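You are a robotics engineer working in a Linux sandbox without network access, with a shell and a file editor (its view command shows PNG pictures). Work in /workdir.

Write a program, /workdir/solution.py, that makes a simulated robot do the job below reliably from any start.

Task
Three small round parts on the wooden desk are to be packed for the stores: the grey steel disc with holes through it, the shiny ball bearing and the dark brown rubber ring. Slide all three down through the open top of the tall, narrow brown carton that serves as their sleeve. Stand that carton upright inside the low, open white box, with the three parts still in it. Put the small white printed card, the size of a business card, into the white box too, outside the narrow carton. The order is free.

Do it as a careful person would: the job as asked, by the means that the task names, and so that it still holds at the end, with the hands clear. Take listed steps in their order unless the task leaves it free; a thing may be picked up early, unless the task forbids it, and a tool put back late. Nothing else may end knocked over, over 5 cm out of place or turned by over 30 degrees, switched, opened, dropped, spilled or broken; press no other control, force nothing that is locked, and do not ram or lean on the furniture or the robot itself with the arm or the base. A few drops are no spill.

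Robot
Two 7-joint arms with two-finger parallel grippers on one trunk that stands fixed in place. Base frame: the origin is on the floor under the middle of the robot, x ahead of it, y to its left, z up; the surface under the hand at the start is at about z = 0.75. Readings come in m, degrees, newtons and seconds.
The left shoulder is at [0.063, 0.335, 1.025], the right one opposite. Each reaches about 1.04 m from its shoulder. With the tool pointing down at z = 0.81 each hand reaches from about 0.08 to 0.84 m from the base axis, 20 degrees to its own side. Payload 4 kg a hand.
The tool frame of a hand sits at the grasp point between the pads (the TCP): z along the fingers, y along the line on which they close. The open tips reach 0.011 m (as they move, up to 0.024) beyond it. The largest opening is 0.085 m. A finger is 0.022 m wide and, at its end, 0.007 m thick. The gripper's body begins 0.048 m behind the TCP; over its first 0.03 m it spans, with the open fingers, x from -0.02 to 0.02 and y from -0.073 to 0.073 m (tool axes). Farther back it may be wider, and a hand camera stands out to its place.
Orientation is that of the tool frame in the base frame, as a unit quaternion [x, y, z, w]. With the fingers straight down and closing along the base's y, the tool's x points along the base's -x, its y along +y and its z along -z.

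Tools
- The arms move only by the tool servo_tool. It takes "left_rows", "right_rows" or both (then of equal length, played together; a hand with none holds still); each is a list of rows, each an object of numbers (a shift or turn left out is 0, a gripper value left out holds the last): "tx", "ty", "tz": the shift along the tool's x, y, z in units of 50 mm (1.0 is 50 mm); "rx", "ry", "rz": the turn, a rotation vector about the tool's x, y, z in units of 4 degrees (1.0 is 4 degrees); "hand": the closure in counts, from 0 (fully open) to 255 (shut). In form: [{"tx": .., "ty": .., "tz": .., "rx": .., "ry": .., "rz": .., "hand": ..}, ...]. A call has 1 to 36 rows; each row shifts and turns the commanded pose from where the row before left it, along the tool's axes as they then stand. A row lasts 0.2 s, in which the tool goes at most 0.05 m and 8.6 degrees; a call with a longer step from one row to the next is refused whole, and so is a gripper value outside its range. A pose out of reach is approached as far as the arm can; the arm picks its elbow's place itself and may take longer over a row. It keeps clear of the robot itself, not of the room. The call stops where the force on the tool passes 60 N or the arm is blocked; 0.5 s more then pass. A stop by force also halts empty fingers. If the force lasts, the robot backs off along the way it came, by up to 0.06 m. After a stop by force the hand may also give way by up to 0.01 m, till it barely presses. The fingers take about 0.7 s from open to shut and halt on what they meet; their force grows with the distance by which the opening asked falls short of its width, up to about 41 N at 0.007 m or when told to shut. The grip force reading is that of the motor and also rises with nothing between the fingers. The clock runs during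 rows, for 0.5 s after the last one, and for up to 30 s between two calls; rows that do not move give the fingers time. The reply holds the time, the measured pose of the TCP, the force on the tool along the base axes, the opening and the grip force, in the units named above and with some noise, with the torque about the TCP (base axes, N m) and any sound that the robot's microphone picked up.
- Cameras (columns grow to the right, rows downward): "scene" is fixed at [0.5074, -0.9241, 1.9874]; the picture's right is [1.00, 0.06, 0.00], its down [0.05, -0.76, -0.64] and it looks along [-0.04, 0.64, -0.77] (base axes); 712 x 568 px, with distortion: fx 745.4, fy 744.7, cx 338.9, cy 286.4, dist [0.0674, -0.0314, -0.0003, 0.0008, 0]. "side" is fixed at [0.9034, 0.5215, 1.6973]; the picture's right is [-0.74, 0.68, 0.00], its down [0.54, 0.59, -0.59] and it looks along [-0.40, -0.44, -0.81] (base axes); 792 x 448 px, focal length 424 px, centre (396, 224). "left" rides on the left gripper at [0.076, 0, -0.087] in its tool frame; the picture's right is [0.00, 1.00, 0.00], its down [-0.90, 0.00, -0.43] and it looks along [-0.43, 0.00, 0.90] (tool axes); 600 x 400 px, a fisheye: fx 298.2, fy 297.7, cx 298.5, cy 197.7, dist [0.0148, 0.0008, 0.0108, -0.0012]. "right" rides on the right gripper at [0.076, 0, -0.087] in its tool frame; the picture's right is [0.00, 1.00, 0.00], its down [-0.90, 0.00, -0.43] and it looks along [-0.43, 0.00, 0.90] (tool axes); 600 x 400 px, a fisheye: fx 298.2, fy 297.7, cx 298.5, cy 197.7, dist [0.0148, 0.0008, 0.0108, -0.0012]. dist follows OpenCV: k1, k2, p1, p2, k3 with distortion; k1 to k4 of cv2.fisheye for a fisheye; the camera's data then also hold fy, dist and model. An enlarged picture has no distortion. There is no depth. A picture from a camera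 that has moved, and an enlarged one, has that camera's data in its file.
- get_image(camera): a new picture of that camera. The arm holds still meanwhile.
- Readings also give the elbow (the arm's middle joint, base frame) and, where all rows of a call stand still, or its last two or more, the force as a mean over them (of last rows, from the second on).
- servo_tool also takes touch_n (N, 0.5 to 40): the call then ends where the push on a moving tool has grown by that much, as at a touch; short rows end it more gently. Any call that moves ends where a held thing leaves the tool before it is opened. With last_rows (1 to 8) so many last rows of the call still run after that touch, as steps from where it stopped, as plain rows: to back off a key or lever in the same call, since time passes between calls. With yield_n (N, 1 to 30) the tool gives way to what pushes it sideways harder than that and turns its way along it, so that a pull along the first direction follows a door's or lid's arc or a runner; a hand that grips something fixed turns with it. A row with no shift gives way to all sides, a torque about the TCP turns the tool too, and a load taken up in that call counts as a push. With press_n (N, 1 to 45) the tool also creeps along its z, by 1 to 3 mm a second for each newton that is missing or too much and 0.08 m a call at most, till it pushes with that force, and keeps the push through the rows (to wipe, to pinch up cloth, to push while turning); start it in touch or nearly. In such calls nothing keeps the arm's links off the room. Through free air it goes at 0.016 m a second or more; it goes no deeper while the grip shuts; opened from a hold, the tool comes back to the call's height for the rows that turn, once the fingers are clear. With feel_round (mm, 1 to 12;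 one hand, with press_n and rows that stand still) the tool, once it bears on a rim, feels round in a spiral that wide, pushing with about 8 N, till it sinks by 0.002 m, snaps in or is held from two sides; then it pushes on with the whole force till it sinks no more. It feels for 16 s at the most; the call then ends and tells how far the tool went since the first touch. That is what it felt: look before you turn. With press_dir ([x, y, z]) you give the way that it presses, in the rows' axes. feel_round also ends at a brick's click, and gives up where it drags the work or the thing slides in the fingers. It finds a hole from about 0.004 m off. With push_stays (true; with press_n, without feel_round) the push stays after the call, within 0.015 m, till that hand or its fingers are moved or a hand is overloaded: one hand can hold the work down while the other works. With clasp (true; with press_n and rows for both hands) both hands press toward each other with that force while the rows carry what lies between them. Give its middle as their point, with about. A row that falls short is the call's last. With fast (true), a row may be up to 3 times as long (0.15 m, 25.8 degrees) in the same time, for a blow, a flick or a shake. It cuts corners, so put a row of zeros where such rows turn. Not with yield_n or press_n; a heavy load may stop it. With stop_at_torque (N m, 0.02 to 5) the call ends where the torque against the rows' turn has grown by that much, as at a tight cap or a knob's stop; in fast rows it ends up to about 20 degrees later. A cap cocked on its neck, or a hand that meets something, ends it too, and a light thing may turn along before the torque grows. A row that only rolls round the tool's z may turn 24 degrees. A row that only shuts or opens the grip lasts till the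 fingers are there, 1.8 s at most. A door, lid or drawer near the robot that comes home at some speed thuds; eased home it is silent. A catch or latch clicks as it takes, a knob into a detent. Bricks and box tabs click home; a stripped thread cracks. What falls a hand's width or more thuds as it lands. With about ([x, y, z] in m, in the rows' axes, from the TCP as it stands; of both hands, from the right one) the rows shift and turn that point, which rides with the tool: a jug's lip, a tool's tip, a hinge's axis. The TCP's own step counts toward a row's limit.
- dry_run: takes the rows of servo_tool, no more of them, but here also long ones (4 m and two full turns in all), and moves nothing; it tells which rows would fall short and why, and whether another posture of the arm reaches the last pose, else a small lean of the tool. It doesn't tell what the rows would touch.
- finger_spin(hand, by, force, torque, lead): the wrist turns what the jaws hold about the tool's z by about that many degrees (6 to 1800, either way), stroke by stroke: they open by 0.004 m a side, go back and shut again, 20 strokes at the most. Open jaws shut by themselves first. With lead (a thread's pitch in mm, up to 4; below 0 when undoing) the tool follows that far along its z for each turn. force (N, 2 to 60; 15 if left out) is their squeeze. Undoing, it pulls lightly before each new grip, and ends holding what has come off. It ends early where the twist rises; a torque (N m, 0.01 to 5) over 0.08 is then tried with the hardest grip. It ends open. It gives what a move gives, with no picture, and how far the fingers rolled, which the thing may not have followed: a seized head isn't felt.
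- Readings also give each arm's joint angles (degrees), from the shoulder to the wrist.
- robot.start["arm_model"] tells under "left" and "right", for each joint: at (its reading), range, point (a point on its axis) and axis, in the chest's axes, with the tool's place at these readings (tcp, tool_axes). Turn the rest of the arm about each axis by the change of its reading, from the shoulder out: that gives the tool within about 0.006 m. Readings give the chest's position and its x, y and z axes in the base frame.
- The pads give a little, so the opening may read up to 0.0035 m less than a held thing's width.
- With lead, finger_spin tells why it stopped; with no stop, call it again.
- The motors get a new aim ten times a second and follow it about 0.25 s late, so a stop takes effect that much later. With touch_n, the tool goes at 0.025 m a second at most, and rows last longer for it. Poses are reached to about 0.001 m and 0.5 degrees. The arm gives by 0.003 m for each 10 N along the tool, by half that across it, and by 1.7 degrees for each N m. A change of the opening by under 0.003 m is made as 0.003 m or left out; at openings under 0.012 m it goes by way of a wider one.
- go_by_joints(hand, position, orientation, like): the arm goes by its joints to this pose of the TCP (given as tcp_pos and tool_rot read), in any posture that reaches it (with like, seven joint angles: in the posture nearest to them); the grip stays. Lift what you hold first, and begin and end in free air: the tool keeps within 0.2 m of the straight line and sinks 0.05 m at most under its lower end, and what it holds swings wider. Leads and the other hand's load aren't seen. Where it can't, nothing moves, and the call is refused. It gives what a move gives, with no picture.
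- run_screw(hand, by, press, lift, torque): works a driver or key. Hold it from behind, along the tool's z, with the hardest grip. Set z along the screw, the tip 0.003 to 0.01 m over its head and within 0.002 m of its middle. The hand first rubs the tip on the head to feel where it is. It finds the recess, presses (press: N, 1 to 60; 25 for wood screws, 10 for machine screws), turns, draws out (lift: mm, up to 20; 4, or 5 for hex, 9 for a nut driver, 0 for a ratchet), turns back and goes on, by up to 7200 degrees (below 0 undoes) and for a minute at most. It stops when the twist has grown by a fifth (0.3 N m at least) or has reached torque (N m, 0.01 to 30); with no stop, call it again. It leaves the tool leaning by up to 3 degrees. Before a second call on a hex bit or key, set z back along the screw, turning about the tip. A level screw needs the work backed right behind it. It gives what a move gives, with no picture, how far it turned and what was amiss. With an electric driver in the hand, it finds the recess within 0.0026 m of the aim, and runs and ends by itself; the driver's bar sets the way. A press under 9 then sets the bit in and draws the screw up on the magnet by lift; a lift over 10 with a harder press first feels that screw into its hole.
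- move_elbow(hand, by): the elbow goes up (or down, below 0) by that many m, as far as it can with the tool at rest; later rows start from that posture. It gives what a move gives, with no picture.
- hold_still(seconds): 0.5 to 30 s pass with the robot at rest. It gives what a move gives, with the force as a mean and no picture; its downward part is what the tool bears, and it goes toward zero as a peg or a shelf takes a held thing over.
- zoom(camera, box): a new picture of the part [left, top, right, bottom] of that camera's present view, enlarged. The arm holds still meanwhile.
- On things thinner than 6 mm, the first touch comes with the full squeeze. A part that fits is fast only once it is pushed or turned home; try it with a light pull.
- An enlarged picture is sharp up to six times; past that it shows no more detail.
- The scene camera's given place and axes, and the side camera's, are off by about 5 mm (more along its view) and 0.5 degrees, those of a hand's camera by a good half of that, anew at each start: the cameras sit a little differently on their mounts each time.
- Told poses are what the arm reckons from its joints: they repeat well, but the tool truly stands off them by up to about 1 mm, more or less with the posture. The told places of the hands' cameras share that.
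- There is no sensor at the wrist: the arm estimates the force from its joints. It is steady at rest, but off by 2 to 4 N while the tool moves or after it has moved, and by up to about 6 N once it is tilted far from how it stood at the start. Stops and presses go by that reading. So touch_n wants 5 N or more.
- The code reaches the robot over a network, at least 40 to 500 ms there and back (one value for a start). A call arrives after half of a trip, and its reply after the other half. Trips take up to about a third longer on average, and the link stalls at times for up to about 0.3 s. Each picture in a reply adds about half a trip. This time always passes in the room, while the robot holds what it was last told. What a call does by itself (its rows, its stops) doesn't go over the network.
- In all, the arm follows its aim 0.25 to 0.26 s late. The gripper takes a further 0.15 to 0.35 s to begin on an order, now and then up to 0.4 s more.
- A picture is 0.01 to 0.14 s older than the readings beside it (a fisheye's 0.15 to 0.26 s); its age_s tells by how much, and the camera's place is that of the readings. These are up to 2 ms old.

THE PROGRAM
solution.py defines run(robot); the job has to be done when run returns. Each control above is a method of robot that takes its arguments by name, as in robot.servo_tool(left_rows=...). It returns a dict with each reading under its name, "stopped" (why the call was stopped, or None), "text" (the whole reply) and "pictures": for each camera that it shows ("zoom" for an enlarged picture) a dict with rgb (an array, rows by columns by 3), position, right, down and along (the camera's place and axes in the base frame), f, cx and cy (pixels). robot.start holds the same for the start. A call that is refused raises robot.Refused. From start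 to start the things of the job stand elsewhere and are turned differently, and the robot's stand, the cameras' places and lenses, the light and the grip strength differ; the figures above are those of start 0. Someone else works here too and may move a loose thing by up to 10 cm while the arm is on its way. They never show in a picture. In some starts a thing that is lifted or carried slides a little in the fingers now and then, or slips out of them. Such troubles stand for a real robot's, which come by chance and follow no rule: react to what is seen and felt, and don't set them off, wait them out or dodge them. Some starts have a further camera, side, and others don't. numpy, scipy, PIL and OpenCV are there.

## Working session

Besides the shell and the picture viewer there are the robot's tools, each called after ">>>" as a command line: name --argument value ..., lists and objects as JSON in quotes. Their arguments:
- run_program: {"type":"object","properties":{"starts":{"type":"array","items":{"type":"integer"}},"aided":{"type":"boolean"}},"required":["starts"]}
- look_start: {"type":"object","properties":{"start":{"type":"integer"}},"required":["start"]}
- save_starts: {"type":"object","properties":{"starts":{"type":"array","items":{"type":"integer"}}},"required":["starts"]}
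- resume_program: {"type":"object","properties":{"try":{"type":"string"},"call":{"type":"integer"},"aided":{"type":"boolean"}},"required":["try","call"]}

Start 0 reads:
time: 0.0
left_tcp_pos: [0.3367, 0.1668, 1.2182]
left_tool_rot: [0.002, 1.0, 0.0, 0.0]
left_ft_force: [0.0, 0.0, 0.0]
left_wrist_torque: [0.0, 0.0, 0.0]
left_width: 0.0853
left_finger_force: 0.1
left_joint angles: [28.9, 2.5, -1.5, 72.3, 0.1, 105.2, 149.8]
left_elbow: [0.078, 0.326, 1.445]
right_tcp_pos: [0.3592, -0.1142, 1.1717]
right_tool_rot: [0.0, 1.0, 0.001, 0.001]
right_ft_force: [0.0, 0.0, 0.0]
right_wrist_torque: [0.0, 0.0, 0.0]
right_width: 0.0853
right_finger_force: 0.1
right_joint angles: [34.1, 7.7, -1.9, 75.1, 0.3, 97.0, 144.1]
right_elbow: [0.1098, -0.3029, 1.442]
chest position: [0.0, -0.0001, 1.0249]
chest axes: [[1.0, 0.0, 0.0], [0.0, 1.0, 0.0], [0.0, 0.0, 1.0]]
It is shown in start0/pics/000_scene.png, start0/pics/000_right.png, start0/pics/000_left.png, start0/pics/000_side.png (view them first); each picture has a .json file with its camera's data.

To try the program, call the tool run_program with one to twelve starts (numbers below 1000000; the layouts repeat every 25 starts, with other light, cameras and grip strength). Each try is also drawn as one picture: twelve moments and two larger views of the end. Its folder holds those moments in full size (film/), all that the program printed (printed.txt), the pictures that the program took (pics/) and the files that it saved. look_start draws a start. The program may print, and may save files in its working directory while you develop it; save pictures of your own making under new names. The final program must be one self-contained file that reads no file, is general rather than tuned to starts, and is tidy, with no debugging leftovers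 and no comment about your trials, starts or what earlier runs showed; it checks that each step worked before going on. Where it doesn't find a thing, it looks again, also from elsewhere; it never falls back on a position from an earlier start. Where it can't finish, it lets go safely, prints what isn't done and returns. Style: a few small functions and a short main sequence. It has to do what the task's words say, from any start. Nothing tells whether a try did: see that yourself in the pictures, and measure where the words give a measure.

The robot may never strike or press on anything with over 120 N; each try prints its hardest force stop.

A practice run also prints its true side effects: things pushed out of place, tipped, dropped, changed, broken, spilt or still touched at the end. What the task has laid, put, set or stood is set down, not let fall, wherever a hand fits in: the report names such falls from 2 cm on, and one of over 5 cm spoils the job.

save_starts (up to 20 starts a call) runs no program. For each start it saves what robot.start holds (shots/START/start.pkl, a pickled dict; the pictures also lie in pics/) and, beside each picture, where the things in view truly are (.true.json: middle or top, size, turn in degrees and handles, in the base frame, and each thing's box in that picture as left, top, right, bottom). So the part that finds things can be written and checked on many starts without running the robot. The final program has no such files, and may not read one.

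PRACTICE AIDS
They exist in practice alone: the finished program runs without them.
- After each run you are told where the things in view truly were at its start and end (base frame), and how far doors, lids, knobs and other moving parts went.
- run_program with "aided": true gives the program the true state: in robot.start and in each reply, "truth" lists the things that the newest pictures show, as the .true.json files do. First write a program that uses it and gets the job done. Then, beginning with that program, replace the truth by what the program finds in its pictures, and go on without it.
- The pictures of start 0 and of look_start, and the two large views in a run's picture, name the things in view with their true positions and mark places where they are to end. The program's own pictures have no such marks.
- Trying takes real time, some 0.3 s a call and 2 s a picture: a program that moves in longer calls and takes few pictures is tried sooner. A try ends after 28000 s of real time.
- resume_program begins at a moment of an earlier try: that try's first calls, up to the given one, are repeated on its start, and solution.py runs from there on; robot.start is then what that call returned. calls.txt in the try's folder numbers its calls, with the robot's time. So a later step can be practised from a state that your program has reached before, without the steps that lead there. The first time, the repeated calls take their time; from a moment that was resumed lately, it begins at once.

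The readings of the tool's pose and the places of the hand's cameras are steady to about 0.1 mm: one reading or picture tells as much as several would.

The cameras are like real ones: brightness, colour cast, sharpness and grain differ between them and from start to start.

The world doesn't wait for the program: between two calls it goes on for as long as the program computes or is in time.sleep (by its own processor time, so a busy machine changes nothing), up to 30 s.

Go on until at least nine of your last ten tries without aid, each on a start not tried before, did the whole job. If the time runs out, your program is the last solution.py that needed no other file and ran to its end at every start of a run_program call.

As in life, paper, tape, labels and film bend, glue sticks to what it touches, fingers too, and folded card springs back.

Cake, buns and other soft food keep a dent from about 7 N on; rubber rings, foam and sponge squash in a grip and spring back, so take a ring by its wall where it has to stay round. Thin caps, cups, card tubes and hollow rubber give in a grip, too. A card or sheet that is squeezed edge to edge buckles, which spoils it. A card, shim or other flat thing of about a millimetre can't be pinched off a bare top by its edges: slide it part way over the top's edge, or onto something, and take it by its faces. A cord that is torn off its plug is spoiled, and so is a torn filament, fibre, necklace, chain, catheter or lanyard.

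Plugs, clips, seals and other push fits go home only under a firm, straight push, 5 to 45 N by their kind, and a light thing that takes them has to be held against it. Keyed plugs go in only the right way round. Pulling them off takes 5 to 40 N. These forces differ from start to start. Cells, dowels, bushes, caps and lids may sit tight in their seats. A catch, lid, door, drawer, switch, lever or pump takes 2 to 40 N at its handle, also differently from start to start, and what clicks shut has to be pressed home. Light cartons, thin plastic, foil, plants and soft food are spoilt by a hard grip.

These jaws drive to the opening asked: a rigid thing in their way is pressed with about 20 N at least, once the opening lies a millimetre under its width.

```bash
cd /workdir; ls -laR . | head -50; cat start0/pics/*.json | head -150; nproc; python3 -c "import cv2, scipy, numpy; print(cv2.__version__, scipy.__version__, numpy.__version__)"; pip list 2>/dev/null
```

```text
.:
total 16
drwxr-xr-x  4 agent agent 4096 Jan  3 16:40 .
drwxr-xr-x 22 root  root  4096 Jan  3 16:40 ..
drwxr-xr-x  2 agent agent 4096 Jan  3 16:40 pics
drwxr-xr-x  3 agent agent 4096 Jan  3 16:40 start0

./pics:
total 8
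drwxr-xr-x 2 agent agent 4096 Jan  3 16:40 .
drwxr-xr-x 4 agent agent 4096 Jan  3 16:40 ..

./start0:
total 12
drwxr-xr-x 3 agent agent 4096 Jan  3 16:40 .
drwxr-xr-x 4 agent agent 4096 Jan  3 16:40 ..
drwxr-xr-x 2 agent agent 4096 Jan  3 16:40 pics

./start0/pics:
total 1932
drwxr-xr-x 2 agent agent   4096 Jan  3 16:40 .
drwxr-xr-x 3 agent agent   4096 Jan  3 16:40 ..
-rw-r--r-- 1 agent agent    273 Jan  1  1970 000_left.json
-rw-r--r-- 1 agent agent 307807 Jan  1  1970 000_left.png
-rw-r--r-- 1 agent agent    272 Jan  1  1970 000_right.json
-rw-r--r-- 1 agent agent 364473 Jan  1  1970 000_right.png
-rw-r--r-- 1 agent agent    277 Jan  1  1970 000_scene.json
-rw-r--r-- 1 agent agent 624799 Jan  1  1970 000_scene.png
-rw-r--r-- 1 agent agent    198 Jan  1  1970 000_side.json
-rw-r--r-- 1 agent agent 649485 Jan  1  1970 000_side.png
{"position": [0.2611, 0.1676, 1.3037], "right": [0.0022, 1.0, -0.0011], "down": [0.9024, -0.0015, 0.4308], "along": [0.4308, -0.0019, -0.9024], "f": 298.2, "cx": 298.5, "cy": 197.7, "fy": 297.7, "dist": [0.0148, 0.0008, 0.0108, -0.0012], "model": "fisheye", "age_s": 0.201}{"position": [0.2828, -0.1154, 1.2577], "right": [-0.0003, 1.0, 0.0002], "down": [0.9012, 0.0002, 0.4335], "along": [0.4335, 0.0003, -0.9012], "f": 298.2, "cx": 298.5, "cy": 197.7, "fy": 297.7, "dist": [0.0148, 0.0008, 0.0108, -0.0012], "model": "fisheye", "age_s": 0.183}{"position": [0.5074, -0.9241, 1.9874], "right": [0.9981, 0.0615, 0.0], "down": [0.0471, -0.7647, -0.6427], "along": [-0.0396, 0.6415, -0.7661], "f": 745.4, "cx": 338.9, "cy": 286.4, "fy": 744.7, "dist": [0.0674, -0.0314, -0.0003, 0.0008, 0], "model": "radial", "age_s": 0.077}{"position": [0.9034, 0.5215, 1.6973], "right": [-0.7376, 0.6753, 0.0], "down": [0.5442, 0.5943, -0.5922], "along": [-0.3999, -0.4368,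 -0.8058], "f": 423.5, "cx": 396.0, "cy": 224.0, "age_s": 0.096}2
4.12.0 1.16.1 2.3.5
```

View /workdir/start0/pics/000_scene.png

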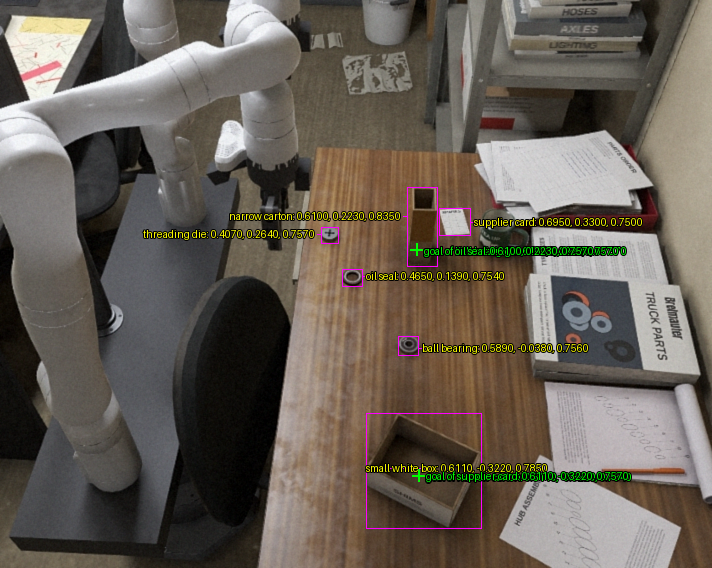

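View /workdir/start0/pics/000_right.png

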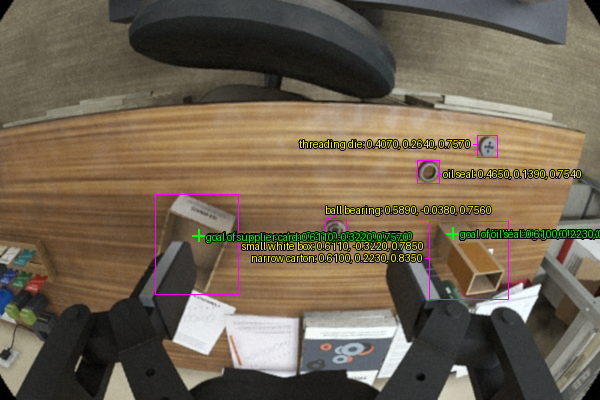

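View /workdir/start0/pics/000_left.png

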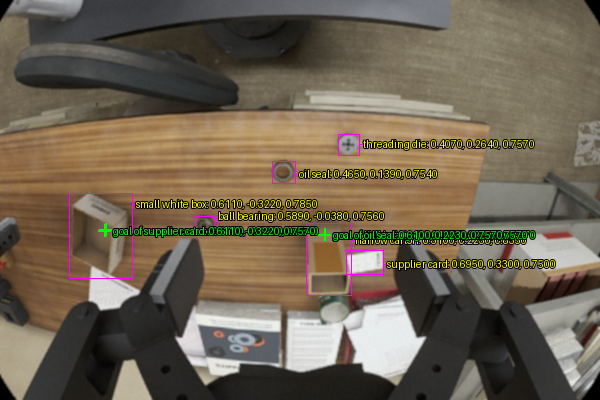

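View /workdir/start0/pics/000_side.png

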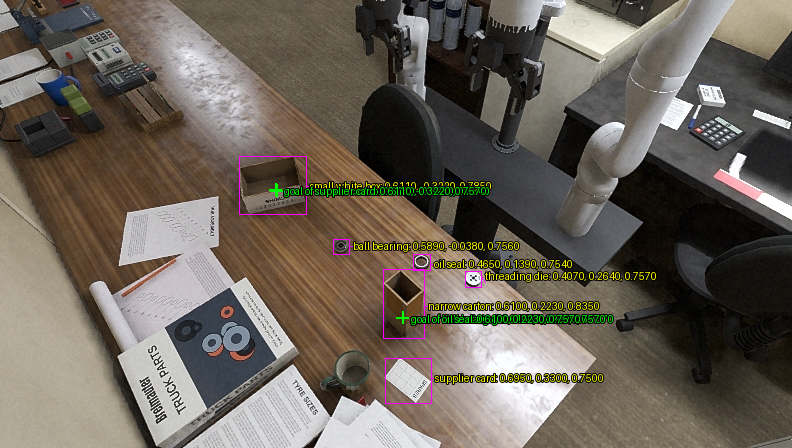

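>>> save_starts --starts '[0,1,2,3,4,5,6,7,8,9,10,11,12,13,14,15,16,17,18,19]'

```text
shots/0: start.pkl, pics/000_scene.true.json, pics/000_right.true.json, pics/000_left.true.json, pics/000_side.true.json
shots/1: start.pkl, pics/000_scene.true.json, pics/000_right.true.json, pics/000_left.true.json, pics/000_side.true.json
shots/2: start.pkl, pics/000_scene.true.json, pics/000_right.true.json, pics/000_left.true.json, pics/000_side.true.json
shots/3: start.pkl, pics/000_scene.true.json, pics/000_right.true.json, pics/000_left.true.json, pics/000_side.true.json
shots/4: start.pkl, pics/000_scene.true.json, pics/000_right.true.json, pics/000_left.true.json, pics/000_side.true.json
shots/5: start.pkl, pics/000_scene.true.json, pics/000_right.true.json, pics/000_left.true.json, pics/000_side.true.json
shots/6: start.pkl, pics/000_scene.true.json, pics/000_right.true.json, pics/000_left.true.json, pics/000_side.true.json
shots/7: start.pkl, pics/000_scene.true.json, pics/000_right.true.json, pics/000_left.true.json, pics/000_side.true.json
shots/8: start.pkl, pics/000_scene.true.json, pics/000_right.true.json, pics/000_left.true.json, pics/000_side.true.json
shots/9: start.pkl, pics/000_scene.true.json, pics/000_right.true.json, pics/000_left.true.json, pics/000_side.true.json
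shots/10: start.pkl, pics/000_scene.true.json, pics/000_right.true.json, pics/000_left.true.json, pics/000_side.true.json
shots/11: start.pkl, pics/000_scene.true.json, pics/000_right.true.json, pics/000_left.true.json, pics/000_side.true.json
shots/12: start.pkl, pics/000_scene.true.json, pics/000_right.true.json, pics/000_left.true.json, pics/000_side.true.json
shots/13: start.pkl, pics/000_scene.true.json, pics/000_right.true.json, pics/000_left.true.json, pics/000_side.true.json
shots/14: start.pkl, pics/000_scene.true.json, pics/000_right.true.json, pics/000_left.true.json, pics/000_side.true.json
shots/15: start.pkl, pics/000_scene.true.json, pics/000_right.true.json, pics/000_left.true.json, pics/000_side.true.json
shots/16: start.pkl, pics/000_scene.true.json, pics/000_right.true.json, pics/000_left.true.json, pics/000_side.true.json
shots/17: start.pkl, pics/000_scene.true.json, pics/000_right.true.json, pics/000_left.true.json, pics/000_side.true.json
shots/18: start.pkl, pics/000_scene.true.json, pics/000_right.true.json, pics/000_left.true.json, pics/000_side.true.json
shots/19: start.pkl, pics/000_scene.true.json, pics/000_right.true.json, pics/000_left.true.json, pics/000_side.true.json
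```

>>> save_starts --starts '[20,21,22,23,24,25,26,27,28,29,30,31,32,33,34,35,36,37,38,39]'

```text
shots/20: start.pkl, pics/000_scene.true.json, pics/000_right.true.json, pics/000_left.true.json, pics/000_side.true.json
shots/21: start.pkl, pics/000_scene.true.json, pics/000_right.true.json, pics/000_left.true.json, pics/000_side.true.json
shots/22: start.pkl, pics/000_scene.true.json, pics/000_right.true.json, pics/000_left.true.json, pics/000_side.true.json
shots/23: start.pkl, pics/000_scene.true.json, pics/000_right.true.json, pics/000_left.true.json, pics/000_side.true.json
shots/24: start.pkl, pics/000_scene.true.json, pics/000_right.true.json, pics/000_left.true.json, pics/000_side.true.json
shots/25: start.pkl, pics/000_scene.true.json, pics/000_right.true.json, pics/000_left.true.json, pics/000_side.true.json
shots/26: start.pkl, pics/000_scene.true.json, pics/000_right.true.json, pics/000_left.true.json, pics/000_side.true.json
shots/27: start.pkl, pics/000_scene.true.json, pics/000_right.true.json, pics/000_left.true.json, pics/000_side.true.json
shots/28: start.pkl, pics/000_scene.true.json, pics/000_right.true.json, pics/000_left.true.json, pics/000_side.true.json
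shots/29: start.pkl, pics/000_scene.true.json, pics/000_right.true.json, pics/000_left.true.json, pics/000_side.true.json
shots/30: start.pkl, pics/000_scene.true.json, pics/000_right.true.json, pics/000_left.true.json, pics/000_side.true.json
shots/31: start.pkl, pics/000_scene.true.json, pics/000_right.true.json, pics/000_left.true.json, pics/000_side.true.json
shots/32: start.pkl, pics/000_scene.true.json, pics/000_right.true.json, pics/000_left.true.json, pics/000_side.true.json
shots/33: start.pkl, pics/000_scene.true.json, pics/000_right.true.json, pics/000_left.true.json, pics/000_side.true.json
shots/34: start.pkl, pics/000_scene.true.json, pics/000_right.true.json, pics/000_left.true.json, pics/000_side.true.json
shots/35: start.pkl, pics/000_scene.true.json, pics/000_right.true.json, pics/000_left.true.json, pics/000_side.true.json
shots/36: start.pkl, pics/000_scene.true.json, pics/000_right.true.json, pics/000_left.true.json, pics/000_side.true.json
shots/37: start.pkl, pics/000_scene.true.json, pics/000_right.true.json, pics/000_left.true.json, pics/000_side.true.json
shots/38: start.pkl, pics/000_scene.true.json, pics/000_right.true.json, pics/000_left.true.json, pics/000_side.true.json
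shots/39: start.pkl, pics/000_scene.true.json, pics/000_right.true.json, pics/000_left.true.json, pics/000_side.true.json
```

```bash
cd /workdir; ls shots/0 shots/0/pics; cat shots/0/pics/000_scene.true.json; echo; python3 -c "
import pickle
d=pickle.load(open('shots/0/start.pkl','rb'))
for k,v in d.items():
    if k=='pictures':
        for c,p in v.items(): print(c,{a:(b if a!='rgb' else b.shape) for a,b in p.items()})
    else: print(k,':',v)
"
```

```text
shots/0:
pics
start.pkl

shots/0/pics:
000_left.json
000_left.png
000_left.true.json
000_right.json
000_right.png
000_right.true.json
000_scene.json
000_scene.png
000_scene.true.json
000_side.json
000_side.png
000_side.true.json
{"time_s": 0.0, "things": [{"name": "threading die", "centre": [0.407, 0.264, 0.757], "size": [0.038, 0.038, 0.014], "yaw": -137.0, "tilt": 0, "foot_top_z": [0.75, 0.764], "box": [321, 227, 338, 243]}, {"name": "narrow carton", "centre": [0.61, 0.223, 0.835], "size": [0.05, 0.07, 0.17], "yaw": -179.0, "tilt": 0, "foot_top_z": [0.75, 0.92], "box": [407, 187, 437, 266]}, {"name": "ball bearing", "centre": [0.589, -0.038, 0.756], "size": [0.04, 0.04, 0.012], "yaw": -138.0, "tilt": 0, "foot_top_z": [0.75, 0.762], "box": [398, 336, 418, 355]}, {"name": "oil seal", "centre": [0.465, 0.139, 0.754], "size": [0.044, 0.044, 0.009], "yaw": -143.0, "tilt": 0, "foot_top_z": [0.75, 0.759], "box": [342, 269, 362, 286]}, {"name": "small white box", "top": [0.611, -0.322, 0.754], "size": [0.108, 0.148], "yaw": -116.0}, {"name": "supplier card", "centre": [0.695, 0.33, 0.75], "size": [0.055, 0.085, 0.001], "yaw": 9.0, "tilt": 0, "foot_top_z": [0.75, 0.751], "box": [439, 208, 470, 235]}, {"name": "small white box", "centre": [0.611, -0.322, 0.785], "size": [0.12, 0.16, 0.07], "yaw": -116.0, "tilt": 0, "foot_top_z":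 [0.75, 0.82], "box": [366, 413, 481, 528]}]}
stopped : None
text : time: 0.0
left_tcp_pos: [0.3367, 0.1668, 1.2182]
left_tool_rot: [0.002, 1.0, 0.0, 0.0]
left_ft_force: [0.0, 0.0, 0.0]
left_wrist_torque: [0.0, 0.0, 0.0]
left_width: 0.0853
left_finger_force: 0.1
left_joint angles: [28.9, 2.5, -1.5, 72.3, 0.1, 105.2, 149.8]
left_elbow: [0.078, 0.326, 1.445]
right_tcp_pos: [0.3592, -0.1142, 1.1717]
right_tool_rot: [0.0, 1.0, 0.001, 0.001]
right_ft_force: [0.0, 0.0, 0.0]
right_wrist_torque: [0.0, 0.0, 0.0]
right_width: 0.0853
right_finger_force: 0.1
right_joint angles: [34.1, 7.7, -1.9, 75.1, 0.3, 97.0, 144.1]
right_elbow: [0.1098, -0.3029, 1.442]
chest position: [0.0, -0.0001, 1.0249]
chest axes: [[1.0, 0.0, 0.0], [0.0, 1.0, 0.0], [0.0, 0.0, 1.0]]
time : 0.0
left_tcp_pos : [0.3367, 0.1668, 1.2182]
left_tool_rot : [0.002, 1.0, 0.0, 0.0]
left_ft_force : [0.0, 0.0, 0.0]
left_wrist_torque : [0.0, 0.0, 0.0]
left_width : 0.0853
left_finger_force : 0.1
left_joint angles : [28.9, 2.5, -1.5, 72.3, 0.1, 105.2, 149.8]
left_elbow : [0.078, 0.326, 1.445]
right_tcp_pos : [0.3592, -0.1142, 1.1717]
right_tool_rot : [0.0, 1.0, 0.001, 0.001]
right_ft_force : [0.0, 0.0, 0.0]
right_wrist_torque : [0.0, 0.0, 0.0]
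right_width : 0.0853
right_finger_force : 0.1
right_joint angles : [34.1, 7.7, -1.9, 75.1, 0.3, 97.0, 144.1]
right_elbow : [0.1098, -0.3029, 1.442]
chest position : [0.0, -0.0001, 1.0249]
chest axes : [[1.0, 0.0, 0.0], [0.0, 1.0, 0.0], [0.0, 0.0, 1.0]]
scene {'position': array([ 0.5074, -0.9241,  1.9874]), 'right': array([0.9981, 0.0615, 0.    ]), 'down': array([ 0.0471, -0.7647, -0.6427]), 'along': array([-0.0396,  0.6415, -0.7661]), 'f': 745.4, 'cx': 338.9, 'cy': 286.4, 'fy': 744.7, 'dist': array([ 0.0674, -0.0314, -0.0003,  0.0008,  0.    ]), 'model': 'radial', 'age_s': 0.077, 'rgb': (568, 712, 3)}
right {'position': array([ 0.2828, -0.1154,  1.2577]), 'right': array([-3.e-04,  1.e+00,  2.e-04]), 'down': array([9.012e-01, 2.000e-04, 4.335e-01]), 'along': array([ 4.335e-01,  3.000e-04, -9.012e-01]), 'f': 298.2, 'cx': 298.5, 'cy': 197.7, 'fy': 297.7, 'dist': array([ 0.0148,  0.0008,  0.0108, -0.0012]), 'model': 'fisheye', 'age_s': 0.183, 'rgb': (400, 600, 3)}
left {'position': array([0.2611, 0.1676, 1.3037]), 'right': array([ 0.0022,  1.    , -0.0011]), 'down': array([ 0.9024, -0.0015,  0.4308]), 'along': array([ 0.4308, -0.0019, -0.9024]), 'f': 298.2, 'cx': 298.5, 'cy': 197.7, 'fy': 297.7, 'dist': array([ 0.0148,  0.0008,  0.0108, -0.0012]), 'model': 'fisheye', 'age_s': 0.201, 'rgb': (400, 600, 3)}
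side {'position': array([0.9034, 0.5215, 1.6973]), 'right': array([-0.7376,  0.6753,  0.    ]), 'down': array([ 0.5442,  0.5943, -0.5922]), 'along': array([-0.3999, -0.4368, -0.8058]), 'f': 423.5, 'cx': 396.0, 'cy': 224.0, 'age_s': 0.096, 'rgb': (448, 792, 3)}
arm_model : {'left': {'at': [28.89, 2.46, -1.49, 72.34, 0.06, 105.23, 149.8], 'range': [[-175.0, 175.0], [-126.0, 126.0], [-175.0, 175.0], [2.0, 145.0], [-175.0, 175.0], [-117.0, 117.0], [-175.0, 175.0]], 'point': [[0.06, 0.33, -0.1284], [0.0626, 0.3347, 0.0], [0.0736, 0.3359, 0.2102], [0.0782, 0.3261, 0.4204], [0.2486, 0.2189, 0.4751], [0.3367, 0.1671, 0.5029], [0.3365, 0.167, 0.3354]], 'axis': [[0.0, 0.0, -1.0], [0.4831, 0.8755, 0.0], [0.0375, -0.0207, 0.9991], [0.5057, 0.8627, -0.0011], [0.8327, -0.4877, 0.2624], [0.5054, 0.8629, -0.0001], [-0.0003, 0.0001, -1.0]], 'slides': [False, False, False, False, False, False, False], 'tcp': [0.3365, 0.167, 0.1934], 'tool_axes': [[-1.0, 0.0027, 0.0003], [0.0027, 1.0, 0.0001], [-0.0003, 0.0001, -1.0]]}, 'right': {'at': [34.08, 7.71, -1.91, 75.1, 0.3, 97.04, 144.05], 'range': [[-175.0, 175.0], [-126.0, 126.0], [-175.0, 175.0], [2.0, 145.0], [-175.0, 175.0], [-117.0, 117.0], [-175.0, 175.0]], 'point': [[0.06, -0.33, -0.1284], [0.063, -0.3345, 0.0], [0.09, -0.3239, 0.2085], [0.1096, -0.3029, 0.417], [0.2733, -0.1764, 0.4431], [0.3583, -0.1146, 0.4564], [0.3586, -0.1143, 0.2889]], 'axis': [[0.0, 0.0, 1.0], [-0.5603, 0.8283, 0.0], [-0.1111, -0.0752, -0.991], [-0.5874, 0.8093, 0.0045], [-0.8033, -0.5823, -0.1252], [-0.5869, 0.8097, -0.0007], [-0.0026, -0.001, 1.0]], 'slides': [False, False, False, False, False, False, False], 'tcp': [0.359, -0.1141, 0.1469], 'tool_axes': [[-1.0, 0.0002, -0.0026], [0.0002, 1.0, 0.001], [0.0026, 0.001, -1.0]]}}
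```

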